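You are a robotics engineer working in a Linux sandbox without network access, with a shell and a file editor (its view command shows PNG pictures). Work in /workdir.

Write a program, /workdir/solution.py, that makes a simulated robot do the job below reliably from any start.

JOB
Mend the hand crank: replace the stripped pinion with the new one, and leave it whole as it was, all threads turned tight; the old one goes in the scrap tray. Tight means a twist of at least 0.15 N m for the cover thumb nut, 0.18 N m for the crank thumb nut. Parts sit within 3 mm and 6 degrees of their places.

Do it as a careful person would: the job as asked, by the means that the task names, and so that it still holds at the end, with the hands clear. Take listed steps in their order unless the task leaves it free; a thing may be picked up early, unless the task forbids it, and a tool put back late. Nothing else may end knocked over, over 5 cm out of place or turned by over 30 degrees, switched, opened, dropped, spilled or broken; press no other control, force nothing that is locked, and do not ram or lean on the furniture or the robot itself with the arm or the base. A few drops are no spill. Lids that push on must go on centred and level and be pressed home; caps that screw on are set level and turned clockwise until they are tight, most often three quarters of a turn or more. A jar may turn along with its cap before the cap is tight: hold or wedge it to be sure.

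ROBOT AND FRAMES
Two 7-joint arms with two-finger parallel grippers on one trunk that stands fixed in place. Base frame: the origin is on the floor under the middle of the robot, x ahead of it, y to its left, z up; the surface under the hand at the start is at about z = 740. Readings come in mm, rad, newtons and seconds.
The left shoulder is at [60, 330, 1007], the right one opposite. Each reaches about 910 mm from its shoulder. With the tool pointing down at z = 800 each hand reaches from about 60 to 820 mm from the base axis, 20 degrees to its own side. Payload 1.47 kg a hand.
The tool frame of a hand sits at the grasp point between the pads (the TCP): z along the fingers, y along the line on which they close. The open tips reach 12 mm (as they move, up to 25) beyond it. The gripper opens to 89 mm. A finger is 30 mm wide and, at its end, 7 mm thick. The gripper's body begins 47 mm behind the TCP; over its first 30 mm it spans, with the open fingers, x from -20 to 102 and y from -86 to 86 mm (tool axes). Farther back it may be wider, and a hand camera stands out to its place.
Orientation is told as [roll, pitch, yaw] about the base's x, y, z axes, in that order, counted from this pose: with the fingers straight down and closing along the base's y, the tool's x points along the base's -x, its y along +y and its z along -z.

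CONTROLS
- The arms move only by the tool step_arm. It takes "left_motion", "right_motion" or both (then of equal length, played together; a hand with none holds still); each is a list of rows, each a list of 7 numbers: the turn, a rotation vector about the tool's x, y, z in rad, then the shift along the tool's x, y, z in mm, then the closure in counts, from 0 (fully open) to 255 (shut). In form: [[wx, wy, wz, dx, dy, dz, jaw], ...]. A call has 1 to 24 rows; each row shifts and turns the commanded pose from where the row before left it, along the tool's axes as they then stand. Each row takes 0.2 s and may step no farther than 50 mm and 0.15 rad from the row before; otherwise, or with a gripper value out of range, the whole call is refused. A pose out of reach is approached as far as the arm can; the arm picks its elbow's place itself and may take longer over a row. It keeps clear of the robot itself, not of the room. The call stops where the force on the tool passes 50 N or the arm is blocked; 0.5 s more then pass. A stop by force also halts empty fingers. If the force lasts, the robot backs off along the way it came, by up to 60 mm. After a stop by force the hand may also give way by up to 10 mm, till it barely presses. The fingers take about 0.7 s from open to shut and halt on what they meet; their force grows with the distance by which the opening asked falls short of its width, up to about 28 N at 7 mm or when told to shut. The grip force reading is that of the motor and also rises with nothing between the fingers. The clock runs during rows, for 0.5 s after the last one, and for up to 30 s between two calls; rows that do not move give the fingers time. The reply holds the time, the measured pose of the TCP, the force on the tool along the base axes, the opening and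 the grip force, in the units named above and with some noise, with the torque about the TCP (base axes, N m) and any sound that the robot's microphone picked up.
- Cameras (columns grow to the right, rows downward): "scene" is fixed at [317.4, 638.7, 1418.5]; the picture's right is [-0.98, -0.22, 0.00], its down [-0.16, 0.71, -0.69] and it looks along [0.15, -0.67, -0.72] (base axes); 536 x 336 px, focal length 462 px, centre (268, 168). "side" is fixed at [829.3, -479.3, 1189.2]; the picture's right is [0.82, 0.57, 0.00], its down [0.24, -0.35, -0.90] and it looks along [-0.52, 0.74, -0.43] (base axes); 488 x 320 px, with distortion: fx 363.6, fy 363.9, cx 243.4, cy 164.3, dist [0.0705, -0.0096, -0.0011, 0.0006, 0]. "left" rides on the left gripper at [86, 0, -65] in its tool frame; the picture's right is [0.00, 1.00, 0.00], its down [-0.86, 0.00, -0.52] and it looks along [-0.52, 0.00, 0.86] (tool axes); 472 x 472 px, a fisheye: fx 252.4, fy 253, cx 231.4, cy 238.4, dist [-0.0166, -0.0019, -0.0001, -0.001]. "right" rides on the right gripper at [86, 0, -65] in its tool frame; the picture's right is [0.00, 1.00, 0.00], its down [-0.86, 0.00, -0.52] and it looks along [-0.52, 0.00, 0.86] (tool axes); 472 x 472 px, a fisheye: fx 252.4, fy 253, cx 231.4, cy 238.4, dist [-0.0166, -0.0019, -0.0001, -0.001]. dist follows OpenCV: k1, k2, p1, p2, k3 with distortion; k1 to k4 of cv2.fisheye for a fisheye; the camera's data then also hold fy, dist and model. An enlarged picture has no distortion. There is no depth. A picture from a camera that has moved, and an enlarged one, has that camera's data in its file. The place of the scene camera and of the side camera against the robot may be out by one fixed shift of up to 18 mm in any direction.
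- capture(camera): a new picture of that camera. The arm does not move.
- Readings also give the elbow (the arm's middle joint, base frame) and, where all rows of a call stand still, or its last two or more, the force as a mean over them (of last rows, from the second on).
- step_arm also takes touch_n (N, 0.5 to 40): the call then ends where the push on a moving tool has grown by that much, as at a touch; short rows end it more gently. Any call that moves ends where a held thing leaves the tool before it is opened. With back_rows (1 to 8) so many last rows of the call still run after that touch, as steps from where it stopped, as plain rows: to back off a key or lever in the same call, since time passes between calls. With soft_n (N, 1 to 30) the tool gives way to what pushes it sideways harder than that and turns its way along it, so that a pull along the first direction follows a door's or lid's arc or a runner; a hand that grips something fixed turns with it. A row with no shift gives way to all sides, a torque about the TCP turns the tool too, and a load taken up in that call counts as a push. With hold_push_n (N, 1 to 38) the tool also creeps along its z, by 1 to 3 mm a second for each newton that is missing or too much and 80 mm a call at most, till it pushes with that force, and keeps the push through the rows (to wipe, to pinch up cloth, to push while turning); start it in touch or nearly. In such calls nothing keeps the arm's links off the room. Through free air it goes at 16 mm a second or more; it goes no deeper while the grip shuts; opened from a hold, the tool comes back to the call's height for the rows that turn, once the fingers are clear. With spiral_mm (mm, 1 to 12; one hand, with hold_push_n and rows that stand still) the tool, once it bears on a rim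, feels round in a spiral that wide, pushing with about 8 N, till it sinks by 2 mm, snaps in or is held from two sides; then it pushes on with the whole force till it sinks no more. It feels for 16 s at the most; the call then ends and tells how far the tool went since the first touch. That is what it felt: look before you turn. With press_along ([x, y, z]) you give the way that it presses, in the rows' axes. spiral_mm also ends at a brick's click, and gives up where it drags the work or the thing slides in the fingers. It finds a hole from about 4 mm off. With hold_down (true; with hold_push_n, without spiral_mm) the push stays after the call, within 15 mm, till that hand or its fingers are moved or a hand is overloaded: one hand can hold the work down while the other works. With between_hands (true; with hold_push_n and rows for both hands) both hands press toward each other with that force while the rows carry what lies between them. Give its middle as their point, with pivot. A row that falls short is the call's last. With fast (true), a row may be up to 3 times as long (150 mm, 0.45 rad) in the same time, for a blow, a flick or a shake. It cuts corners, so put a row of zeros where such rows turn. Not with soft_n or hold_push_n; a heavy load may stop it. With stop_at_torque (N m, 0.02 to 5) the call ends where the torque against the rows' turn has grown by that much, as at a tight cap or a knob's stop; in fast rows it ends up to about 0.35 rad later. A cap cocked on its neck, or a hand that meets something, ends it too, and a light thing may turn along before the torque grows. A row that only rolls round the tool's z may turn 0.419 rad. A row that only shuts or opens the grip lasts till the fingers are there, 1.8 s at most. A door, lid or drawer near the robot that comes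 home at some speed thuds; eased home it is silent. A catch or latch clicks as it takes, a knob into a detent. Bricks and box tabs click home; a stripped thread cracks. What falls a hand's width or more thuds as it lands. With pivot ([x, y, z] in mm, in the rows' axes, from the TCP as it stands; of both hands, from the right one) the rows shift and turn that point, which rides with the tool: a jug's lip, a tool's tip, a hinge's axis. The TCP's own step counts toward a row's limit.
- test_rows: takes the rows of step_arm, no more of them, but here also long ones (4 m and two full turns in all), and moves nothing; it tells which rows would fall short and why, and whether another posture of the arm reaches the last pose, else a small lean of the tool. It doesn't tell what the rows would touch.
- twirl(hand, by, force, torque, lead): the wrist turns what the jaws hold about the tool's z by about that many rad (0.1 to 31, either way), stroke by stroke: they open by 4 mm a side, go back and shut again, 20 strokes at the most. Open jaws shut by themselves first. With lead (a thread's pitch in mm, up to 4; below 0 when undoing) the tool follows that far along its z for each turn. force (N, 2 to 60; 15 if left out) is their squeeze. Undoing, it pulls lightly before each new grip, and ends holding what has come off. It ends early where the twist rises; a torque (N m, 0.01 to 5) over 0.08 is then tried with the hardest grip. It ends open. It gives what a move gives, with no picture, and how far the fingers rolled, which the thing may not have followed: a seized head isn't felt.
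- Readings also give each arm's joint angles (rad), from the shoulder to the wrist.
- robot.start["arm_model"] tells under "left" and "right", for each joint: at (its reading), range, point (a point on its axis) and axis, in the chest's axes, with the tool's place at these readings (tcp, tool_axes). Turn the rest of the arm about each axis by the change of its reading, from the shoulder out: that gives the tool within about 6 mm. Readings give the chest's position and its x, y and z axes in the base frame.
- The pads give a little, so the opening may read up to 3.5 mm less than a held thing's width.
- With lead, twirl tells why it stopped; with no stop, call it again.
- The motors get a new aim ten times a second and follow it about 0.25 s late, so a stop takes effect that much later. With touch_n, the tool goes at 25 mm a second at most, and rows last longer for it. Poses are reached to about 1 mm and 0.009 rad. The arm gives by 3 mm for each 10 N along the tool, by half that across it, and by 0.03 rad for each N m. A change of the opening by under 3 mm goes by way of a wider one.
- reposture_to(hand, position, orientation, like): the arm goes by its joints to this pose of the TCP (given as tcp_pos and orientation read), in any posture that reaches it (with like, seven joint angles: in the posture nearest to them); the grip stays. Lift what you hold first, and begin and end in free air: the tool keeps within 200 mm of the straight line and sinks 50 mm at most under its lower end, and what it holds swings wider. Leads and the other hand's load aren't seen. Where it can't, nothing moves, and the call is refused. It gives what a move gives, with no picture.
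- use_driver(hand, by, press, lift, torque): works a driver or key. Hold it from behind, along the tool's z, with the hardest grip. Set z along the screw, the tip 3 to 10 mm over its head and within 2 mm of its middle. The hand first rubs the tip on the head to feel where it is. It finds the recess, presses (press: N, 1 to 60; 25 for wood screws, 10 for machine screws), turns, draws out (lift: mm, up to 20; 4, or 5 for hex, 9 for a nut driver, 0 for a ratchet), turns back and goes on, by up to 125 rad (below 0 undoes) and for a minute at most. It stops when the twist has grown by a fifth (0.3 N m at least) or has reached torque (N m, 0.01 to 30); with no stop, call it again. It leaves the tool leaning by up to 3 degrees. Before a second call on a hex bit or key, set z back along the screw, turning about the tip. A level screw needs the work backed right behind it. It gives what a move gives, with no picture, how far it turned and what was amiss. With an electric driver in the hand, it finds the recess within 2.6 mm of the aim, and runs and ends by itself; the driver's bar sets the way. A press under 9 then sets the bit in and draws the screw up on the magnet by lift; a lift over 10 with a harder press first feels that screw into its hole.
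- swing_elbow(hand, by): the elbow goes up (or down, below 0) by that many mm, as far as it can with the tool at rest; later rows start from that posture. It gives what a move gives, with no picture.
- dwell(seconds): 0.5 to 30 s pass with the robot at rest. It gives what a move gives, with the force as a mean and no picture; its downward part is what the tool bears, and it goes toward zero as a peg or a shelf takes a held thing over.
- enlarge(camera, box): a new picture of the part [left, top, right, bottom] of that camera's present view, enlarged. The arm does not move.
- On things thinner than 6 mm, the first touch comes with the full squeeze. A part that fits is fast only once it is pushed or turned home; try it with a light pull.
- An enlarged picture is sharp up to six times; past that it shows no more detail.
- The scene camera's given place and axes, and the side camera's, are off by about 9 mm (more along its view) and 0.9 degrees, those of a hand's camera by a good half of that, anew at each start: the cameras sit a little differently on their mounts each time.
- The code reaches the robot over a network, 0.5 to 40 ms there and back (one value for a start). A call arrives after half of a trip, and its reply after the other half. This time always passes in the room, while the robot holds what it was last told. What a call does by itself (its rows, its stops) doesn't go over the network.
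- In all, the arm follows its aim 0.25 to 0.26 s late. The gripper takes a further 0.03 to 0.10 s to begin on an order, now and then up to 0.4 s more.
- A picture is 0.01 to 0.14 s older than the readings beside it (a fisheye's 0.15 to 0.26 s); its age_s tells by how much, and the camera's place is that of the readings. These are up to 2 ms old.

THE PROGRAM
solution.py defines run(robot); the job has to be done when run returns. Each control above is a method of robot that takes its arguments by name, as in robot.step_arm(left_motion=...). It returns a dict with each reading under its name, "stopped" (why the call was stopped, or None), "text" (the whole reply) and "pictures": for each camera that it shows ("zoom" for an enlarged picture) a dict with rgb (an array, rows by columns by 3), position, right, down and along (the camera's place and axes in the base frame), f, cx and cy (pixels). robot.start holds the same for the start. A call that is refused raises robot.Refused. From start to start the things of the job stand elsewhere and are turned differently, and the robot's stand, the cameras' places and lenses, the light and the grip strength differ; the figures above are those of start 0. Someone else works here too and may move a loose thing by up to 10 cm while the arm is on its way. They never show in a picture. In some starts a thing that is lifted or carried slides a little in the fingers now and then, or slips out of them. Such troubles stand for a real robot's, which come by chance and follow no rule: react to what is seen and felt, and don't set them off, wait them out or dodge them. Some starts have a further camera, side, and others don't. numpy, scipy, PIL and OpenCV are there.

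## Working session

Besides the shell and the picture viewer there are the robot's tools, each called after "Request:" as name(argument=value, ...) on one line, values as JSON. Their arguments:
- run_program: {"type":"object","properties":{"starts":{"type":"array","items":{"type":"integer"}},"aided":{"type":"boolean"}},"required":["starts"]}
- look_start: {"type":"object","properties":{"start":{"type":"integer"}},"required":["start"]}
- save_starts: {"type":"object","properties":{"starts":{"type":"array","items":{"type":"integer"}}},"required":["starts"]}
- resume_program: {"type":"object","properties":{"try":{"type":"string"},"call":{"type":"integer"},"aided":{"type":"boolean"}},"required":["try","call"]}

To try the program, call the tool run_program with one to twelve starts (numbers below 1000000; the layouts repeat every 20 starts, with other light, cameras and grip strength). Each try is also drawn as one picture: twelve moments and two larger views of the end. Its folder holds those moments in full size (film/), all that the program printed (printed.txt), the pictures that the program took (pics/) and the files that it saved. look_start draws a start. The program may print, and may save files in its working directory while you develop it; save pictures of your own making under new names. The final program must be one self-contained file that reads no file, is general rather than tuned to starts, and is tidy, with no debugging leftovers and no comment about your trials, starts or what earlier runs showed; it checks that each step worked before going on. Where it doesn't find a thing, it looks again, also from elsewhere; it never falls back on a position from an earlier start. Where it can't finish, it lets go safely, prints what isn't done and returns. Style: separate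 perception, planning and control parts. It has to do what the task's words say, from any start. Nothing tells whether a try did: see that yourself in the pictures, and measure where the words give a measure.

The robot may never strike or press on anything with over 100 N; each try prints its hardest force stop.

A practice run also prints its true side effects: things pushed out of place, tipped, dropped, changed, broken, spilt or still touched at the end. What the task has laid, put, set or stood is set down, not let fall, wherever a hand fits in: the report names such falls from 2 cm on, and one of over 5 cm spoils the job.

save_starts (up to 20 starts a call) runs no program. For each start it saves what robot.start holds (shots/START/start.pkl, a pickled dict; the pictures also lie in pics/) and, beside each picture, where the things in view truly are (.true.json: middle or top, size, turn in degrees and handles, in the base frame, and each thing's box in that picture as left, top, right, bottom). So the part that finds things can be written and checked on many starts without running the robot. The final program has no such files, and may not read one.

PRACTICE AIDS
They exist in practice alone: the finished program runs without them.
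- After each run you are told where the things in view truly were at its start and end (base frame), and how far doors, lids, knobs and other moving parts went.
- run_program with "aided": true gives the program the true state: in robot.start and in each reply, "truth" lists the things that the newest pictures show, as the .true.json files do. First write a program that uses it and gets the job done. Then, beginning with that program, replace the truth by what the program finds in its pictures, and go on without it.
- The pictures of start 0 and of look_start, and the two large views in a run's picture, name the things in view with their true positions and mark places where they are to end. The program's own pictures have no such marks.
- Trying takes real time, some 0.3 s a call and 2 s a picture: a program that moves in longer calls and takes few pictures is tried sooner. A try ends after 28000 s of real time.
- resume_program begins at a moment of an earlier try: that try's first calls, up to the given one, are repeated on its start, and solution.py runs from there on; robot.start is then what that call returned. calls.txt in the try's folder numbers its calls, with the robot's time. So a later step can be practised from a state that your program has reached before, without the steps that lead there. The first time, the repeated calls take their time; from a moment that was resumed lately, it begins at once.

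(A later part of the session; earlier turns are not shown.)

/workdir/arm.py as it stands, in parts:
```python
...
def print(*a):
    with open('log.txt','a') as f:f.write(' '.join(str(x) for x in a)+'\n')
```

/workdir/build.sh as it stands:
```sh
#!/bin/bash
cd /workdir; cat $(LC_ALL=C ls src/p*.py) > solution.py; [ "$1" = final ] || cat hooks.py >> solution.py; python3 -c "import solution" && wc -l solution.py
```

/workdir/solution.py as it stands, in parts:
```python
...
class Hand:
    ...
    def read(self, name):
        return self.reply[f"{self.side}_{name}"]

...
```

```bash
cd /workdir && python3 t9.py 2>&1 | cut -c1-220 | head -24; cat src/p3_vision.py
```

```text
ft 0.14s [-3.27  1.93] 8214
grasp 0.01s (347.53 90.84 840.10 | 0.0 0.0 -74.0) clr 14.0 park 0.11s True (array([391. , 261. , 752.1]), np.float64(-1.292379329924361))
grasp 0.31s (396.96 69.67 827.10 | 0.0 0.0 -9.1) clr 13.6 [-3.26  1.94] park 0.08s True (array([471. ,  69. , 752.1]), np.float64(-0.15855101774122854))
grasp 0.00s (344.97 102.83 825.60 | 0.0 0.0 -74.0) clr 13.0 park 0.14s True (array([487. , 389. , 752.1]), np.float64(-2.076466834611532))
grasp 0.00s (359.75 51.14 806.10 | 0.0 0.0 -73.9) clr 4.1 park 0.07s True (array([455. ,   5. , 752.1]), np.float64(-1.290396097650071))
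scrap 0.30s (array([ 372.27, -104.17,  756.1 ]), np.float64(6.345604118946592), 0.0) (372.27 -104.17 752.10 | 0.0 0.0 93.6)
resc 0.99s (457.61 9.83 782.75 | -0.0 30.0 60.0) park 6.71s crank thumb nut (26.7, 38.7) -> (288.39 -192.90 772.51 | 0.0 -57.3 15.0) tilt 93 tips -5.8
resc 0.48s (455.17 -12.96 785.25 | 0.0 30.0 -90.0) park 0.85s crank thumb nut (26.7, 38.7) -> (521.84 146.40 778.32 | 0.0 -57.3 -45.0) tilt 3 tips 0.1
resc 0.43s (472.43 5.00 782.31 | 0.0 30.0 0.0) park 1.29s new pinion (23.8, 35.8) -> (487.00 37.81 778.93 | -0.0 -57.3 -90.0) tilt 3 tips 0.6
resc 0.70s (408.40 -21.50 786.41 | 0.0 30.0 -90.0) park 0.16s crank arm (20.0, 32.0) -> (360.40 265.38 810.11 | 0.0 -57.3 -90.0) tilt 3 tips 31.7
resc 8.12s (491.40 57.86 788.33 | 0.0 10.0 76.3) park 0.20s gear cover (17.0, 29.0) -> (494.48 404.84 858.53 | 0.0 -57.3 76.3) tilt 113 tips 80.1
resc 0.70s (457.69 1.61 781.52 | -1.3 10.6 -60.0) park 0.08s cover thumb nut (24.7, 36.7) -> (469.52 55.86 779.81 | 0.0 -10.0 -60.0) tilt 0 tips 0.3
relief 0.00s fill 0.00s route 0.01s [848, 848, 848, 848, 848, 848, 848, 848, 823, 806, 806, 806, 802]
ft 0.12s [-2.88  2.32] 8218
grasp 0.01s (524.92 183.21 840.00 | 0.0 0.0 -122.1) clr 14.0 park 0.11s True (array([504., 344., 752.]), np.float64(-2.1307899572593074))
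grasp 0.27s (541.76 133.00 827.00 | 0.0 0.0 -2.1) clr 12.5 [-2.99  2.21] park 0.08s True (array([536.,  40., 752.]), np.float64(-0.03585325002608243))
grasp 0.00s (531.36 194.05 825.50 | 0.0 0.0 -122.0) clr 13.0 park 0.17s True (array([424.,  56., 752.]), np.float64(-2.128592460745268))
grasp 0.01s (502.95 149.91 806.00 | 0.0 0.0 -122.3) clr 4.1 park 0.14s True (array([392., 312., 752.]), np.float64(-2.1344461451110064))
scrap 0.42s (array([497.29, -79.93, 756.  ]), np.float64(7.114006812182617), 0.0) (497.29 -79.93 752.00 | 0.0 0.0 137.6)
resc 1.14s (394.61 316.83 782.65 | -0.0 30.0 60.0) park 0.15s crank thumb nut (26.7, 38.7) -> (380.19 291.84 772.41 | 0.0 -57.3 60.0) tilt 93 tips -5.8
resc 0.67s (392.17 294.04 785.15 | 0.0 30.0 -90.0) park 0.36s crank thumb nut (26.7, 38.7) -> (410.84 261.40 778.22 | 0.0 -57.3 -45.0) tilt 3 tips 0.1
resc 0.47s (409.43 312.00 782.21 | 0.0 30.0 0.0) park 0.14s new pinion (23.8, 35.8) -> (396.11 316.11 778.83 | -0.0 -57.3 45.0) tilt 3 tips 0.6
resc 0.69s (345.40 282.27 780.55 | 0.0 -55.0 90.0) park 0.19s crank arm (20.0, 32.0) -> (377.40 343.57 812.02 | -0.0 34.4 90.0) tilt 1 tips 30.6
resc 2.30s (430.11 371.86 782.65 | -0.0 30.0 76.3) park 0.15s gear cover (17.0, 29.0) -> (440.42 404.28 865.15 | 0.0 -57.3 -13.7) tilt 93 tips 86.9

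# ================================================================ perception

def camera_pose(picture):
    axes = np.column_stack([picture["right"], picture["down"], picture["along"]])
    return frame(picture["position"], Rotation.from_matrix(axes).as_matrix())


def project(lens, camera, points):
    """The pixels at which a camera with this lens and pose shows some points."""
    local = apply(np.linalg.inv(camera), points)
    if lens.get("model") == "fisheye":
        radius = np.hypot(local[..., 0], local[..., 1]) + 1e-9
        angle = np.minimum(np.arctan2(radius, local[..., 2]), 1.4)
        scale = angle * np.polyval([*lens["dist"][::-1], 1], angle ** 2) / radius
    else:
        scale = 1 / np.maximum(local[..., 2], 1)
    return local[..., :2] * scale[..., None] * [lens["f"], lens.get("fy", lens["f"])] + [lens["cx"], lens["cy"]]


def behind_hand(hand, opening, eye, points):
    """Which points the gripper hides from its own camera."""
    to_hand = np.linalg.inv(hand)
    eye, local = apply(to_hand, eye), apply(to_hand, points)
    hidden = np.zeros(local.shape[:-1], bool)
    for x in (16, 0, -16):
        share = (eye[0] - x) / np.maximum(eye[0] - local[..., 0], 1e-6)
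        crossing = eye + share[..., None] * (local - eye)
        aside = np.abs(crossing[..., 1]) - opening / 2
        above = crossing[..., 2] + tip_reach(opening) + 2
        finger = (aside > -0.5) & (aside < 11 + 0.6 * above) & (above > 0)
        hidden |= (share < 1) & (finger | (above > 65))
    return hidden


class View:
    """A picture and the pose of its camera; mount is the error of that camera's given place."""

    def __init__(self, picture, mount, hand, opening):
        self.picture, self.mount, self.hand, self.opening = picture, mount, hand, opening
        self.given = camera_pose(picture)
        self.tones = {0: np.log(np.asarray(picture["rgb"], np.float32) + 20)}
        self.open = np.ones(self.tones[0].shape[:2], np.uint8)

    @property
    def camera(self):
        return self.given @ self.mount

    def project(self, points):
        return project(self.picture, self.camera, points)

    def block(self, points):
        """Leave out the part of the picture that a thing with these corners fills, and a rim round it."""
        points = np.vstack([points + 2 * heading(angle) for angle in np.arange(4) * np.pi / 2])
        cv2.fillConvexPoly(self.open, cv2.convexHull(self.project(points).astype(np.int32)), 0)

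    def block_round(self, points, radius):
        """Leave out the parts of the picture that balls of this radius round some points fill."""
        for point, pixel in zip(points, self.project(points).astype(int)):
            cv2.circle(self.open, pixel.tolist(), round(radius / self.pixel_size(point)), 0, -1)

    def shows(self, points, margin=3):
        """Which points lie in the picture and are not behind the hand or its load."""
        pixels = self.project(points)
        size = np.array(self.open.shape[::-1])
        shown = np.all((pixels > margin) & (pixels < size - margin), axis=-1)
        if self.picture.get("model") == "fisheye":
            shown &= np.linalg.norm(pixels - size / 2, axis=-1) < 0.53 * size[0]
        cells = np.clip(pixels, 0, size - 1).astype(int)
        hidden = behind_hand(self.hand, self.opening, self.camera[:3, 3], points)
        return shown & ~hidden & (self.open[cells[..., 1], cells[..., 0]] > 0)

    def sample(self, pixels, blur=0.0):
        blur = round(blur, 1)
        if blur not in self.tones:
            self.tones[blur] = cv2.GaussianBlur(self.tones[0], (0, 0), blur)
        return cv2.remap(self.tones[blur], (pixels - 0.5).astype(np.float32), None, cv2.INTER_LINEAR,
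                         borderMode=cv2.BORDER_REPLICATE)

    def pixel_size(self, point):
        """How many mm a pixel spans at that point."""
        return np.linalg.norm(point - self.camera[:3, 3]) / self.picture["f"]

    def plan(self, grid):
        """The picture spread on a level grid of points, and which of them it shows."""
        middle = grid[len(grid) // 2, grid.shape[1] // 2]
        blur = 0.4 * abs(grid[0, 1, 0] - grid[0, 0, 0]) / self.pixel_size(middle)
        blur = 1.4 ** np.clip(round(np.log(blur) / np.log(1.4)), -2, 5)
        return self.sample(self.project(grid), blur), self.shows(grid)


def level_grid(middle, half, cell):
    steps = np.arange(-half, half + 1) * cell
    x, y = np.meshgrid(middle[0] + steps, middle[1] + steps)
    return np.stack([x, y, np.full_like(x, middle[2])], axis=-1)


def edge_field(view, grid):
    """Edge directions on a level grid as complex numbers of twice their angle, of size up to 1."""
    tone, shown = view.plan(grid)
    across, along = (cv2.Sobel(tone, cv2.CV_32F, *order) / 8 for order in ((1, 0), (0, 1)))
    slope = across + 1j * along
    edges = (slope ** 2).sum(axis=-1) / ((np.abs(slope) ** 2).sum(axis=-1) + 0.06 ** 2) * shown
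    return cv2.GaussianBlur(edges.real, (0, 0), 0.7) + 1j * cv2.GaussianBlur(edges.imag, (0, 0), 0.7)


def search(view, edges, guess, reach, yaws=(0.0,), cell=1.0):
    """The level pose within reach of the guess, turned by one of the yaws, whose edges fit best."""
    span = int(np.ceil(reach / cell))
    half = span + int(np.hypot(*edges.points[:, :2].T).max() / cell) + 2
    origin = guess[:3, 3]
    levels = np.round(edges.points[:, 2] / cell)
    fields = {level: edge_field(view, level_grid(origin + [0, 0, level * cell], half, cell))
              for level in np.unique(levels)}
    best_score, best = -np.inf, guess
    for turn in yaws:
        pose = upright(origin, yaw_of(guess) + turn)
        facing = edges.facing(pose, view.camera[:3, 3])
        cells = np.round((apply(pose, edges.points) - origin)[:, :2] / cell).astype(int) + half - span
        tangents = edges.tangents @ pose[:3, :3].T
        expected = -(tangents[:, 0] - 1j * tangents[:, 1]) ** 2 * edges.weights
        score = np.zeros((2 * span + 1, 2 * span + 1))
        for i in np.flatnonzero(facing):
            column, row = cells[i]
            score += (fields[levels[i]][row:row + 2 * span + 1, column:column + 2 * span + 1] * expected[i]).real
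        score /= edges.weights[facing].sum()
        row, column = np.unravel_index(score.argmax(), score.shape)
        if score[row, column] > best_score:
            best_score = score[row, column]
            best = upright(origin + [(column - span) * cell, (row - span) * cell, 0], yaw_of(pose))
    return best, best_score


@dataclass
class Matches:
    """Points of a model with the picture's edges that were found across them."""
    points: np.ndarray
    pixels: np.ndarray
    normals: np.ndarray
    weights: np.ndarray
    pixel_size: float
    sought: float

    def misses(self, view, pose):
        offsets = view.project(apply(pose, self.points)) - self.pixels
        return (offsets * self.normals).sum(axis=1) * self.pixel_size

    def share(self, view, pose, tolerance=0.3):
        """The share of the visible model edges that lie on an edge of the picture."""
        close = np.abs(self.misses(view, pose)) < max(tolerance, self.pixel_size)
        return float(self.weights[close].sum() / self.sought)


def match_edges(view, edges, pose, reach):
    """For each visible model point the strongest edge, or gold line, within reach across it."""
    points = apply(pose, edges.points)
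    used = edges.facing(pose, view.camera[:3, 3]) & view.shows(points)
    if used.sum() < 12:
        return None
    size = view.pixel_size(points[used].mean(axis=0))
    pixels = view.project(points[used])
    along = view.project(points[used] + 0.2 * edges.tangents[used] @ pose[:3, :3].T) - pixels
    along /= np.linalg.norm(along, axis=1, keepdims=True) + 1e-9
    normals = along[:, ::-1] * [1, -1]
    width = int(np.clip(round(0.9 / size / 0.5), 3, 30))
    count = int(np.ceil(max(reach / size, 1.5) / 0.5))
    steps = np.arange(-count - width, count + width + 1) * 0.5
    line = pixels[:, None] + steps[:, None] * normals[:, None]
    blur = max(0.7, 0.06 / size)
    profile = sum(view.sample(line + k * blur * along[:, None], blur) for k in (-1.5, 0, 1.5)) / 3
    inner = slice(width, -width)
    step = np.linalg.norm(np.roll(profile, -2, 1) - np.roll(profile, 2, 1), axis=-1)[:, inner] * blur
    gold = profile[..., 0] - 0.5 * profile[..., 2]
    gold = cv2.blur(gold, (width // 2 * 2 + 1, 1))
    ridge = (gold - np.maximum(np.roll(gold, width, 1), np.roll(gold, -width, 1)))[:, inner]
    strength = np.where(edges.lines[used, None], 2 * ridge, step)
    peaks = np.zeros_like(strength, bool)
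    peaks[:, 1:-1] = (strength[:, 1:-1] >= strength[:, :-2]) & (strength[:, 1:-1] > strength[:, 2:])
    nearness = np.exp(-0.5 * (steps[inner] / steps[inner][-1]) ** 2)
    merit = np.where(peaks & (strength > 0.05), strength / (strength + 0.3) * nearness, 0)
    rows = np.flatnonzero(merit.max(axis=1) > 0)
    if len(rows) < 10:
        return None
    index = merit[rows].argmax(axis=1)
    before, peak, after = (strength[rows, index + k] for k in (-1, 0, 1))
    offset = steps[inner][index] + 0.25 * (after - before) / (2 * peak - before - after)
    return Matches(edges.points[used][rows], pixels[rows] + offset[:, None] * normals[rows], normals[rows],
                   edges.weights[used][rows], size, edges.weights[used].sum())


X, Y, Z, ROLL, PITCH, YAW = range(6)


def adjust(found, pose, free, pivot, reach):
    """The pose, moved by the free motions about a pivot, that best fits some views and their matches."""
    steps = np.diag([1, 1, 1, 0.02, 0.02, 0.02])[list(free)]
    weights = np.concatenate([m.weights for _, m in found])

    def moved(motion):
        return pivot @ twist(motion) @ np.linalg.inv(pivot) @ pose

    def misses(motion):
        return np.concatenate([m.misses(view, moved(motion)) for view, m in found])

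    start = misses(np.zeros(6))
    slopes = np.array([10 * (misses(0.1 * step) - start) for step in steps])
    values = np.zeros(len(steps))
    for _ in range(12):
        trust = weights / (1 + weights * ((start + values @ slopes) * 4 / reach) ** 2)
        values = np.linalg.solve(slopes * trust @ slopes.T + 1e-3 * np.eye(len(steps)), -slopes * trust @ start)
    return moved(values @ steps)


def refine(view, edges, pose, free, axes=np.eye(3), reaches=(1.6, 0.8, 0.5)):
    """Fit a pose to the picture's edges by the free motions along some axes.

    Gives the pose and the share of the model's edges that the picture confirms.
    """
    for reach in reaches:
        matches = match_edges(view, edges, pose, reach)
        if matches is None:
            return pose, 0.0
        pose = adjust([(view, matches)], pose, free, frame(pose[:3, 3], axes), reach)
    return pose, matches.share(view, pose)


def fit_lying(view, shape, guess, reach, turn):
    """The level pose, within reach and turn of a guess, of a part that rests on something, and its share."""
    edges = shape.edges.moved(shape.stance)
    turn, step = min(turn, shape.period / 2), min(1.2 / shape.solid.radius, shape.period / 10 or 1.0)
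    yaws = np.arange(-(turn // step), turn // step + 1) * step
    pose = search(view, edges, guess, reach, yaws, cell=0.5 if shape.small else 1.0)[0]
    return refine(view, edges, pose, (X, Y, YAW) if shape.period else (X, Y))


def fit_gripped(view, shape, guess):
    """The pose of a part between the fingers, where it may have slid and tipped, and its share."""
    free = (X, Y, Z, PITCH, YAW) if shape.period else (X, Y, Z, PITCH)
    fit = partial(refine, view, shape.edges, free=free, axes=view.hand[:3, :3], reaches=(2.0, 1.2, 0.6, 0.4))
    best = fit(guess)
    for rise, pitch in ((0, 0), (-4, 0), (4, 0), (-8, 0), (-2, 0.2), (-2, -0.2), (-4, 0.45), (-4, -0.45)):
        if best[1] > 0.72:
            break
        tipped = view.hand @ twist([0, 0, 0, 0, pitch, 0]) @ np.linalg.inv(view.hand) @ guess
        lean = frame([0, 0, 0], levelled(guess)[:3, :3].T @ tipped[:3, :3])
        start = search(view, shape.edges.moved(lean), raised(levelled(guess), rise), 9, cell=0.7)[0]
        best = max(best, fit(start @ lean), key=lambda found: found[1])
    return best


def calibrate(views, poses, edges):
    """The camera's mounting error and the pose of a thing that was fitted in each of the views."""
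    mount = np.eye(4)
    pose = upright(np.mean([p[:3, 3] for p in poses], axis=0), yaw_of(poses[0]))
    unit = np.array([1, 1, 1, 0.005, 0.005, 0.005, 1, 1, 1, 0.02])
    for reach in (0.8, 0.8, 0.5):
        found = [(view, match_edges(view, edges, p, reach)) for view, p in zip(views, poses)]
        found = [(view, matches) for view, matches in found if matches]

        def moved(values):
            values = values * unit
            return mount @ twist(values[:6]), upright(pose[:3, 3] + values[6:9], yaw_of(pose) + values[9])

        def misses(values):
            trial_mount, trial_pose = moved(values)
            for view in views:
                view.mount = trial_mount
            return np.concatenate([m.misses(view, trial_pose) for view, m in found] + [0.02 * values])

        start = least_squares(misses, np.zeros(10)).x
        values = least_squares(misses, start, loss="cauchy", f_scale=0.2).x
        misses(values)
        mount, pose = moved(values)
        poses = [pose] * len(views)
    return mount, pose, float(np.mean([m.share(view, pose) for view, m in found]))


@dataclass
class Blob:
    """A patch that is not the mat's colour."""
    pose: np.ndarray
    size: np.ndarray
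    area: float
    red: float
    points: np.ndarray


def hues_of(tones):
    return tones[..., ::2] - tones[..., 1:2]


def is_mat(tones, shown, colour):
    return shown & (np.linalg.norm(hues_of(tones) - colour, axis=-1) < 0.13)


class Chart:
    """What some views show on a level square: the mat, told by its colour, and the things on it."""
    CELL = 2.0

    def __init__(self, views, middle, reach, colour=None):
        self.grid = level_grid(middle, int(reach / self.CELL), self.CELL)
        tones, shown = map(np.array, zip(*(view.plan(self.grid) for view in views)))
        hues = hues_of(tones)
        if colour is None:
            green = shown & (hues.max(axis=-1) < -0.05)
            if green.sum() < 5000:
                raise Failure("no mat is in sight")
            colour = np.median(hues[green], axis=0)
        hues = hues - colour
        self.colour = colour
        self.seen = shown.any(axis=0)
        bare = is_mat(tones, shown, colour)
        contrast = np.array([cv2.morphologyEx(tone[..., 1], cv2.MORPH_GRADIENT, np.ones((3, 3))) for tone in tones])
        self.bare = bare.any(axis=0)
        self.marked = (shown & (~bare | (contrast > 0.3))).any(axis=0)
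        self.red = (shown & (hues[..., 0] > 0.5) & (hues[..., 1] > 0.05)).any(axis=0) & ~self.bare

    def mat(self):
        """The lowest and the highest x and y of the mat."""
        bare = cv2.morphologyEx(self.bare.astype(np.uint8), cv2.MORPH_OPEN, np.ones((5, 5), np.uint8))
        labels, stats = cv2.connectedComponentsWithStats(bare)[1:3]
        points = self.grid[labels == 1 + stats[1:, cv2.CC_STAT_AREA].argmax()][:, :2]
        return np.percentile(points, 0.5, axis=0) - 2, np.percentile(points, 99.5, axis=0) + 2

    def blobs(self, mask):
        """The patches of a mask, largest first."""
        mask = cv2.morphologyEx(mask.astype(np.uint8), cv2.MORPH_OPEN, np.ones((3, 3), np.uint8))
        count, labels = cv2.connectedComponents(mask)
        found = []
        for patch in (labels == label for label in range(1, count)):
            points = self.grid[patch]
            middle, size, angle = cv2.minAreaRect(points[:, :2].astype(np.float32))
            pose = upright([*middle, points[0, 2]], np.radians(angle + 90 * (size[1] > size[0])))
            found.append(Blob(pose, np.sort(size)[::-1] + self.CELL, patch.sum() * self.CELL ** 2,
                              self.red[patch].mean(), points))
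        return sorted(found, key=lambda blob: -blob.area)

    def inside(self, low, high):
        return np.all((self.grid[..., :2] > low) & (self.grid[..., :2] < high), axis=-1)

    def things(self, low, high):
        """The patches between two corners that are neither mat nor red in any view."""
        red = cv2.dilate(self.red.astype(np.uint8), np.ones((3, 3), np.uint8)) > 0
        return self.blobs(self.inside(low, high) & self.seen & ~self.bare & ~red)

    def traces(self, low, high):
        """The patches between two corners where any view shows something other than plain mat."""
        return self.blobs(self.inside(low, high) & self.marked)

    def trays(self, low, high):
        """The red patches of the tray's size near the mat."""
        red = cv2.morphologyEx(self.red.astype(np.uint8), cv2.MORPH_CLOSE, np.ones((7, 7), np.uint8))
        return [blob for blob in self.blobs(red) if np.all(np.abs(blob.size - TRAY_SIZE[:2]) < 22)
                and np.all((blob.pose[:2, 3] > low - 40) & (blob.pose[:2, 3] < high + 40))]
```

```bash
cd /workdir && echo '{}' > cfg.json && ./build.sh final && awk 'length>120{print FILENAME": "FNR": "length}' solution.py; python3 -m pyflakes solution.py 2>&1 | head; python3 - <<'EOF'
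import ast,re,collections
s=open('/workdir/solution.py').read();t=ast.parse(s)
names=set()
for n in ast.walk(t):
    if isinstance(n,(ast.FunctionDef,ast.ClassDef)):names.add(n.name)
    if isinstance(n,(ast.Import,ast.ImportFrom)):names|={a.asname or a.name for a in n.names}
    if isinstance(n,ast.Name) and isinstance(n.ctx,ast.Store):names.add(n.id)
    if isinstance(n,ast.Attribute) and isinstance(n.ctx,ast.Store):names.add(n.attr)
w=collections.Counter(re.findall(r'\w+',s))
print([n for n in names if w[n]<2])
# unused locals
for f in ast.walk(t):
    if isinstance(f,ast.FunctionDef):
        st={n.id for n in ast.walk(f) if isinstance(n,ast.Name) and isinstance(n.ctx,ast.Store)}|{a.arg for a in f.args.args}
        ld={n.id for n in ast.walk(f) if isinstance(n,ast.Name) and isinstance(n.ctx,ast.Load)}
        if st-ld-{'_','self'}:print(f.name,st-ld-{'_','self'})
EOF
./build.sh; rm -rf runs/*/pics; df -h /workdir | tail -1
```

```text
1927 solution.py
python3.13: No module named pyflakes
['run', 'ROLL']
2061 solution.py
/dev/vda        252G  3.4G   78G   5% /
```

Request:
run_program(starts=[110,111,112,113,114,115,116,117,118,119])

```text
start 110: the program ran to its end; ended at 957 s after 725 calls; force stops 0; side effects: none; picture: runs/032_start110/film.png
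truly, at the start (base frame, mm): hand crank body middle [382.0, 90.0, 796.0], turned -53.0 degrees; new pinion middle [321.0, -44.0, 760.0], turned 45.0 degrees; gear cover middle [389.0, 81.0, 793.0], turned -53.0 degrees; crank arm middle [366.0, 111.0, 843.0], turned -53.0 degrees; cover thumb nut middle [376.0, 30.0, 806.0], turned -53.0 degrees; cover thumb nut middle [442.0, 79.0, 806.0], turned -53.0 degrees; crank thumb nut middle [381.0, 91.0, 835.0], turned -53.0 degrees; scrap top [499.0, -95.0, 756.0], turned 58.0 degrees; scrap tray middle [499.0, -95.0, 763.0], turned 58.0 degrees; hand crank board middle [425.0, 90.0, 755.0], turned -90.0 degrees; hand crank leaflet middle [749.0, 79.0, 873.0], turned -89.0 degrees; blue shorts middle [596.0, -445.0, 771.0]
truly, at the end (base frame, mm): hand crank body middle [381.0, 91.0, 796.0], turned -53.0 degrees; large gear middle [381.0, 92.0, 795.0], turned -53.0 degrees; new pinion middle [410.0, 53.0, 786.0], turned 47.0 degrees; gear cover middle [388.0, 82.0, 793.0], turned -53.0 degrees; crank arm middle [365.0, 112.0, 843.0], turned -53.0 degrees; cover thumb nut middle [375.0, 30.0, 806.0], turned 140.0 degrees; cover thumb nut middle [441.0, 80.0, 806.0], turned 136.0 degrees; crank thumb nut middle [381.0, 92.0, 835.0], turned 152.0 degrees; stripped pinion middle [500.0, -94.0, 764.0], turned -23.0 degrees; scrap top [499.0, -95.0, 756.0], turned 58.0 degrees; hand crank board middle [425.0, 90.0, 755.0], turned -90.0 degrees; folded blue shorts middle [370.0, -622.0, 763.0], turned -90.0 degrees; folded blue shorts middle [356.0, -631.0, 747.0], turned -91.0 degrees; scrap tray middle [499.0, -95.0, 763.0], turned 58.0 degrees; hand crank leaflet middle [749.0, 79.0, 873.0], turned -89.0 degrees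; blue shorts middle [596.0, -445.0, 771.0]

start 111: the program ran to its end; ended at 990 s after 743 calls; force stops 0; side effects: none; picture: runs/032_start111/film.png
truly, at the start (base frame, mm): hand crank body middle [624.0, 321.0, 796.0], turned -115.0 degrees; new pinion middle [688.0, 164.0, 760.0], turned 25.0 degrees; gear cover middle [619.0, 311.0, 793.0], turned -115.0 degrees; crank arm middle [635.0, 345.0, 843.0], turned -115.0 degrees; cover thumb nut middle [567.0, 298.0, 806.0], turned -115.0 degrees; cover thumb nut middle [642.0, 263.0, 806.0], turned -115.0 degrees; crank thumb nut middle [624.0, 322.0, 835.0], turned -115.0 degrees; scrap top [505.0, -100.0, 756.0], turned -90.0 degrees; scrap tray middle [505.0, -100.0, 763.0], turned -90.0 degrees; hand crank board middle [575.0, 190.0, 755.0], turned -90.0 degrees
truly, at the end (base frame, mm): hand crank body middle [623.0, 320.0, 796.0], turned -115.0 degrees; large gear middle [623.0, 321.0, 795.0], turned -116.0 degrees; new pinion middle [603.0, 277.0, 786.0], turned 24.0 degrees; gear cover middle [618.0, 310.0, 793.0], turned -115.0 degrees; crank arm middle [634.0, 343.0, 843.0], turned -115.0 degrees; cover thumb nut middle [566.0, 297.0, 806.0], turned 80.0 degrees; cover thumb nut middle [640.0, 262.0, 806.0], turned 84.0 degrees; crank thumb nut middle [623.0, 321.0, 835.0], turned 87.0 degrees; stripped pinion middle [506.0, -99.0, 764.0], turned -180.0 degrees; scrap top [505.0, -100.0, 756.0], turned -90.0 degrees; hand crank board middle [575.0, 190.0, 755.0], turned -90.0 degrees; hand crank leaflet middle [876.0, 213.0, 873.0], turned -90.0 degrees; folded blue shorts middle [520.0, -522.0, 763.0], turned -90.0 degrees; folded blue shorts middle [506.0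, -531.0, 747.0], turned -91.0 degrees; red t-shirt middle [765.0, 725.0, 776.0]; cream mending basket middle [760.0, 724.0, 770.0], turned -90.0 degrees

start 112: the program ran to its end; ended at 990 s after 736 calls; force stops 0; side effects: none; picture: runs/032_start112/film.png
truly, at the start (base frame, mm): hand crank body middle [625.0, 102.0, 796.0], turned -103.0 degrees; new pinion middle [604.0, 263.0, 760.0], turned -168.0 degrees; gear cover middle [623.0, 91.0, 793.0], turned -103.0 degrees; crank arm middle [631.0, 127.0, 843.0], turned -103.0 degrees; cover thumb nut middle [575.0, 67.0, 806.0], turned -103.0 degrees; cover thumb nut middle [655.0, 49.0, 806.0], turned -103.0 degrees; crank thumb nut middle [625.0, 103.0, 835.0], turned -103.0 degrees; scrap top [468.0, -89.0, 756.0], turned -104.0 degrees; scrap tray middle [468.0, -89.0, 763.0], turned -104.0 degrees; hand crank board middle [575.0, 140.0, 755.0], turned -90.0 degrees
truly, at the end (base frame, mm): hand crank body middle [624.0, 102.0, 796.0], turned -104.0 degrees; large gear middle [624.0, 103.0, 795.0], turned -104.0 degrees; new pinion middle [612.0, 56.0, 786.0], turned 156.0 degrees; gear cover middle [622.0, 91.0, 793.0], turned -104.0 degrees; crank arm middle [630.0, 127.0, 843.0], turned -104.0 degrees; cover thumb nut middle [573.0, 68.0, 806.0], turned 55.0 degrees; cover thumb nut middle [653.0, 48.0, 806.0], turned 93.0 degrees; crank thumb nut middle [624.0, 103.0, 835.0], turned 101.0 degrees; stripped pinion middle [467.0, -88.0, 764.0], turned -104.0 degrees; scrap top [468.0, -89.0, 756.0], turned -104.0 degrees; hand crank board middle [574.0, 140.0, 755.0], turned -90.0 degrees; hand crank leaflet middle [842.0, 215.0, 873.0], turned -90.0 degrees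; scrap tray middle [468.0, -89.0, 763.0], turned -104.0 degrees; folded blue shorts middle [520.0, -572.0, 763.0], turned -90.0 degrees; folded blue shorts middle [506.0, -580.0, 747.0], turned -91.0 degrees

start 113: the program ran to its end; ended at 986 s after 759 calls; force stops 0; side effects: none; picture: runs/032_start113/film.png
truly, at the start (base frame, mm): hand crank body middle [415.0, 15.0, 796.0], turned -64.0 degrees; new pinion middle [530.0, -123.0, 760.0], turned 124.0 degrees; gear cover middle [420.0, 5.0, 793.0], turned -64.0 degrees; crank arm middle [403.0, 39.0, 843.0], turned -64.0 degrees; cover thumb nut middle [398.0, -43.0, 806.0], turned -64.0 degrees; cover thumb nut middle [471.0, -7.0, 806.0], turned -64.0 degrees; crank thumb nut middle [414.0, 16.0, 835.0], turned -64.0 degrees; scrap top [445.0, -178.0, 756.0], turned -77.0 degrees; scrap tray middle [445.0, -178.0, 763.0], turned -77.0 degrees; hand crank board middle [475.0, 40.0, 755.0], turned -90.0 degrees; blue shorts middle [646.0, -495.0, 771.0]; grey mending basket middle [660.0, -494.0, 770.0], turned -90.0 degrees; hand crank leaflet middle [785.0, 21.0, 873.0], turned -89.0 degrees
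truly, at the end (base frame, mm): hand crank body middle [413.0, 16.0, 796.0], turned -64.0 degrees; large gear middle [413.0, 17.0, 795.0], turned -65.0 degrees; new pinion middle [433.0, -27.0, 786.0], turned 116.0 degrees; gear cover middle [418.0, 6.0, 793.0], turned -64.0 degrees; crank arm middle [402.0, 39.0, 843.0], turned -66.0 degrees; cover thumb nut middle [395.0, -43.0, 806.0], turned 135.0 degrees; cover thumb nut middle [469.0, -7.0, 806.0], turned 134.0 degrees; crank thumb nut middle [413.0, 17.0, 835.0], turned 135.0 degrees; stripped pinion middle [444.0, -177.0, 764.0], turned 13.0 degrees; scrap top [445.0, -178.0, 756.0], turned -77.0 degrees; hand crank board middle [474.0, 40.0, 755.0], turned -90.0 degrees; scrap tray middle [445.0, -178.0, 763.0], turned -77.0 degrees; folded blue shorts middle [420.0, -672.0, 763.0], turned -90.0 degrees; folded blue shorts middle [406.0, -680.0, 747.0], turned -91.0 degrees; hand crank leaflet middle [785.0, 21.0, 873.0], turned -89.0 degrees; blue shorts middle [646.0, -495.0, 771.0]

start 114: the program ran to its end; ended at 1208 s after 818 calls; force stops 0; side effects: none; picture: runs/032_start114/film.png
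truly, at the start (base frame, mm): hand crank body middle [391.0, 36.0, 796.0], turned -85.0 degrees; new pinion middle [558.0, 115.0, 760.0], turned 89.0 degrees; gear cover middle [392.0, 25.0, 793.0], turned -85.0 degrees; crank arm middle [389.0, 62.0, 843.0], turned -85.0 degrees; cover thumb nut middle [354.0, -12.0, 806.0], turned -85.0 degrees; cover thumb nut middle [436.0, -5.0, 806.0], turned -85.0 degrees; crank thumb nut middle [391.0, 37.0, 835.0], turned -85.0 degrees; scrap top [361.0, -126.0, 756.0], turned 160.0 degrees; scrap tray middle [361.0, -126.0, 763.0], turned 160.0 degrees; hand crank board middle [475.0, 40.0, 755.0], turned -90.0 degrees; hand crank leaflet middle [781.0, 68.0, 873.0], turned -101.0 degrees
truly, at the end (base frame, mm): hand crank body middle [391.0, 37.0, 796.0], turned -85.0 degrees; large gear middle [391.0, 38.0, 795.0], turned -85.0 degrees; new pinion middle [558.0, 115.0, 760.0], turned 89.0 degrees; gear cover middle [489.0, 244.0, 769.0], turned -85.0 degrees; crank arm middle [504.0, -44.0, 782.0], turned -85.0 degrees; cover thumb nut middle [392.0, 180.0, 759.0], turned 142.0 degrees; cover thumb nut middle [472.0, 132.0, 759.0], turned 143.0 degrees; crank thumb nut middle [504.0, 68.0, 759.0], turned 139.0 degrees; stripped pinion middle [552.0, 356.0, 764.0], turned -7.0 degrees; scrap top [361.0, -126.0, 756.0], turned 160.0 degrees; red t-shirt middle [665.0, 575.0, 776.0]; cream mending basket middle [660.0, 574.0, 770.0], turned -90.0 degrees; folded blue shorts middle [420.0, -672.0, 763.0], turned -90.0 degrees; folded blue shorts middle [406.0, -681.0, 747.0], turned -91.0 degrees; hand crank board middle [475.0, 40.0, 755.0], turned -90.0 degrees; hand crank leaflet middle [781.0, 68.0, 873.0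], turned -101.0 degrees
Stopped: the stripped pinion can't be set upright. Not done: scrapping the stripped pinion; putting on the new pinion; putting on the gear cover; putting on the cover thumb nut; putting on the cover thumb nut; putting on the crank arm; putting on the crank thumb nut; checking the crank.

start 115: the program ran to its end; ended at 974 s after 735 calls; force stops 0; side effects: none; picture: runs/032_start115/film.png
truly, at the start (base frame, mm): hand crank body middle [478.0, 265.0, 796.0], turned -110.0 degrees; new pinion middle [322.0, 52.0, 760.0], turned -29.0 degrees; gear cover middle [474.0, 254.0, 793.0], turned -110.0 degrees; crank arm middle [487.0, 290.0, 843.0], turned -110.0 degrees; cover thumb nut middle [424.0, 236.0, 806.0], turned -110.0 degrees; cover thumb nut middle [502.0, 209.0, 806.0], turned -110.0 degrees; crank thumb nut middle [478.0, 266.0, 835.0], turned -110.0 degrees; scrap top [478.0, 16.0, 756.0], turned 124.0 degrees; scrap tray middle [478.0, 16.0, 763.0], turned 124.0 degrees; hand crank board middle [425.0, 190.0, 755.0], turned -90.0 degrees; hand crank leaflet middle [732.0, 179.0, 873.0], turned -80.0 degrees
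truly, at the end (base frame, mm): hand crank body middle [478.0, 267.0, 796.0], turned -110.0 degrees; large gear middle [479.0, 268.0, 795.0], turned -110.0 degrees; new pinion middle [462.0, 222.0, 786.0], turned -30.0 degrees; gear cover middle [475.0, 256.0, 793.0], turned -110.0 degrees; crank arm middle [488.0, 291.0, 843.0], turned -112.0 degrees; cover thumb nut middle [424.0, 239.0, 806.0], turned 95.0 degrees; cover thumb nut middle [501.0, 210.0, 806.0], turned 48.0 degrees; crank thumb nut middle [479.0, 268.0, 835.0], turned 95.0 degrees; stripped pinion middle [478.0, 16.0, 764.0], turned -147.0 degrees; scrap top [478.0, 17.0, 756.0], turned 124.0 degrees; hand crank board middle [425.0, 191.0, 755.0], turned -90.0 degrees; hand crank leaflet middle [732.0, 179.0, 873.0], turned -80.0 degrees; folded blue shorts middle [370.0, -522.0, 763.0], turned -90.0 degrees; folded blue shorts middle [356.0, -531.0, 747.0], turned -91.0 degrees; scrap tray middle [478.0, 17.0, 763.0], turned 124.0 degrees

start 116: the program ran to its end; ended at 947 s after 719 calls; force stops 0; side effects: none; picture: runs/032_start116/film.png
truly, at the start (base frame, mm): hand crank body middle [524.0, 274.0, 796.0], turned -42.0 degrees; new pinion middle [423.0, 97.0, 760.0], turned 100.0 degrees; gear cover middle [532.0, 266.0, 793.0], turned -42.0 degrees; crank arm middle [504.0, 291.0, 843.0], turned -42.0 degrees; cover thumb nut middle [530.0, 213.0, 806.0], turned -42.0 degrees; cover thumb nut middle [585.0, 274.0, 806.0], turned -42.0 degrees; crank thumb nut middle [523.0, 274.0, 835.0], turned -42.0 degrees; scrap top [539.0, -100.0, 756.0], turned 178.0 degrees; scrap tray middle [539.0, -100.0, 763.0], turned 178.0 degrees; hand crank board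 middle [525.0, 140.0, 755.0], turned -90.0 degrees; hand crank leaflet middle [828.0, 132.0, 873.0], turned -89.0 degrees
truly, at the end (base frame, mm): hand crank body middle [523.0, 274.0, 796.0], turned -42.0 degrees; large gear middle [522.0, 274.0, 795.0], turned -42.0 degrees; new pinion middle [557.0, 243.0, 786.0], turned 98.0 degrees; gear cover middle [532.0, 266.0, 793.0], turned -42.0 degrees; crank arm middle [504.0, 291.0, 843.0], turned -44.0 degrees; cover thumb nut middle [529.0, 213.0, 806.0], turned 154.0 degrees; cover thumb nut middle [583.0, 274.0, 806.0], turned 158.0 degrees; crank thumb nut middle [522.0, 274.0, 835.0], turned 165.0 degrees; stripped pinion middle [539.0, -100.0, 764.0], turned -92.0 degrees; scrap top [539.0, -100.0, 756.0], turned 178.0 degrees; hand crank board middle [525.0, 140.0, 755.0], turned -90.0 degrees; folded blue shorts middle [470.0, -572.0, 763.0], turned -90.0 degrees; folded blue shorts middle [456.0, -581.0, 747.0], turned -91.0 degrees; hand crank leaflet middle [828.0, 132.0, 873.0], turned -89.0 degrees; scrap tray middle [539.0, -100.0, 763.0], turned 178.0 degrees

start 117: the program ran to its end; ended at 964 s after 733 calls; force stops 0; side effects: none; picture: runs/032_start117/film.png
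truly, at the start (base frame, mm): hand crank body middle [541.0, 170.0, 796.0], turned -95.0 degrees; new pinion middle [376.0, 143.0, 760.0], turned -145.0 degrees; gear cover middle [540.0, 159.0, 793.0], turned -95.0 degrees; crank arm middle [544.0, 196.0, 843.0], turned -95.0 degrees; cover thumb nut middle [497.0, 129.0, 806.0], turned -95.0 degrees; cover thumb nut middle [578.0, 122.0, 806.0], turned -95.0 degrees; crank thumb nut middle [541.0, 171.0, 835.0], turned -95.0 degrees; scrap top [427.0, -67.0, 756.0], turned -156.0 degrees; scrap tray middle [427.0, -67.0, 763.0], turned -156.0 degrees; hand crank board middle [475.0, 190.0, 755.0], turned -90.0 degrees; hand crank leaflet middle [747.0, 266.0, 873.0], turned -89.0 degrees; blue shorts middle [646.0, -345.0, 771.0]
truly, at the end (base frame, mm): hand crank body middle [541.0, 173.0, 796.0], turned -95.0 degrees; large gear middle [542.0, 174.0, 795.0], turned -95.0 degrees; new pinion middle [538.0, 126.0, 786.0], turned -135.0 degrees; gear cover middle [541.0, 161.0, 793.0], turned -95.0 degrees; crank arm middle [544.0, 198.0, 843.0], turned -96.0 degrees; cover thumb nut middle [497.0, 131.0, 806.0], turned 50.0 degrees; cover thumb nut middle [578.0, 124.0, 806.0], turned 33.0 degrees; crank thumb nut middle [541.0, 174.0, 835.0], turned 48.0 degrees; stripped pinion middle [427.0, -65.0, 764.0], turned -66.0 degrees; scrap top [427.0, -66.0, 756.0], turned -156.0 degrees; hand crank board middle [475.0, 191.0, 755.0], turned -90.0 degrees; hand crank leaflet middle [747.0, 266.0, 873.0], turned -89.0 degrees; folded blue shorts middle [420.0, -522.0, 763.0], turned -90.0 degrees; folded blue shorts middle [406.0, -530.0, 747.0], turned -91.0 degrees; scrap tray middle [427.0, -66.0, 763.0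], turned -156.0 degrees

start 118: the program ran to its end; ended at 958 s after 730 calls; force stops 0; side effects: none; picture: runs/032_start118/film.png
truly, at the start (base frame, mm): hand crank body middle [415.0, 145.0, 796.0], turned -82.0 degrees; new pinion middle [533.0, 142.0, 760.0], turned 14.0 degrees; gear cover middle [416.0, 134.0, 793.0], turned -82.0 degrees; crank arm middle [411.0, 171.0, 843.0], turned -82.0 degrees; cover thumb nut middle [380.0, 95.0, 806.0], turned -82.0 degrees; cover thumb nut middle [461.0, 107.0, 806.0], turned -82.0 degrees; crank thumb nut middle [414.0, 146.0, 835.0], turned -82.0 degrees; scrap top [388.0, -110.0, 756.0], turned -25.0 degrees; scrap tray middle [388.0, -110.0, 763.0], turned -25.0 degrees; hand crank board middle [425.0, 140.0, 755.0], turned -90.0 degrees; hand crank leaflet middle [718.0, 169.0, 873.0], turned -83.0 degrees; blue shorts middle [596.0, -395.0, 771.0]; grey mending basket middle [610.0, -394.0, 770.0], turned -90.0 degrees
truly, at the end (base frame, mm): hand crank body middle [415.0, 147.0, 796.0], turned -82.0 degrees; large gear middle [415.0, 147.0, 795.0], turned -82.0 degrees; new pinion middle [422.0, 100.0, 786.0], turned -2.0 degrees; gear cover middle [417.0, 135.0, 793.0], turned -82.0 degrees; crank arm middle [412.0, 172.0, 843.0], turned -83.0 degrees; cover thumb nut middle [381.0, 96.0, 806.0], turned 121.0 degrees; cover thumb nut middle [462.0, 108.0, 806.0], turned 114.0 degrees; crank thumb nut middle [415.0, 147.0, 835.0], turned 118.0 degrees; stripped pinion middle [389.0, -110.0, 764.0], turned -116.0 degrees; scrap top [388.0, -110.0, 756.0], turned -25.0 degrees; hand crank board middle [425.0, 141.0, 755.0], turned -90.0 degrees; folded blue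 shorts middle [370.0, -572.0, 763.0], turned -90.0 degrees; folded blue shorts middle [356.0, -580.0, 747.0], turned -91.0 degrees; hand crank leaflet middle [718.0, 169.0, 873.0], turned -83.0 degrees; scrap tray middle [388.0, -110.0, 763.0], turned -25.0 degrees; blue shorts middle [596.0, -395.0, 771.0]

start 119: the program ran to its end; ended at 1021 s after 765 calls; force stops 0; side effects: none; picture: runs/032_start119/film.png
truly, at the start (base frame, mm): hand crank body middle [560.0, -7.0, 796.0], turned -94.0 degrees; new pinion middle [607.0, 179.0, 760.0], turned -179.0 degrees; gear cover middle [559.0, -19.0, 793.0], turned -94.0 degrees; crank arm middle [562.0, 19.0, 843.0], turned -94.0 degrees; cover thumb nut middle [516.0, -49.0, 806.0], turned -94.0 degrees; cover thumb nut middle [598.0, -55.0, 806.0], turned -94.0 degrees; crank thumb nut middle [560.0, -6.0, 835.0], turned -94.0 degrees; scrap top [503.0, -203.0, 756.0], turned 180.0 degrees; scrap tray middle [503.0, -203.0, 763.0], turned 180.0 degrees; hand crank board middle [575.0, 40.0, 755.0], turned -90.0 degrees; hand crank leaflet middle [865.0, 69.0, 873.0], turned -92.0 degrees
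truly, at the end (base frame, mm): hand crank body middle [558.0, -7.0, 796.0], turned -95.0 degrees; large gear middle [558.0, -6.0, 795.0], turned -95.0 degrees; new pinion middle [554.0, -53.0, 786.0], turned -175.0 degrees; gear cover middle [558.0, -18.0, 793.0], turned -95.0 degrees; crank arm middle [561.0, 19.0, 843.0], turned -96.0 degrees; cover thumb nut middle [514.0, -48.0, 806.0], turned 103.0 degrees; cover thumb nut middle [595.0, -55.0, 806.0], turned 104.0 degrees; crank thumb nut middle [558.0, -6.0, 835.0], turned 109.0 degrees; stripped pinion middle [502.0, -204.0, 764.0], turned -90.0 degrees; scrap top [503.0, -203.0, 756.0], turned 180.0 degrees; hand crank board middle [575.0, 40.0, 755.0], turned -90.0 degrees; scrap tray middle [503.0, -203.0, 763.0], turned 180.0 degrees; hand crank leaflet middle [865.0, 69.0, 873.0], turned -92.0 degrees; folded blue shorts middle [520.0, -672.0, 763.0], turned -90.0 degrees; folded blue shorts middle [506.0, -680.0, 747.0], turned -91.0 degrees
```

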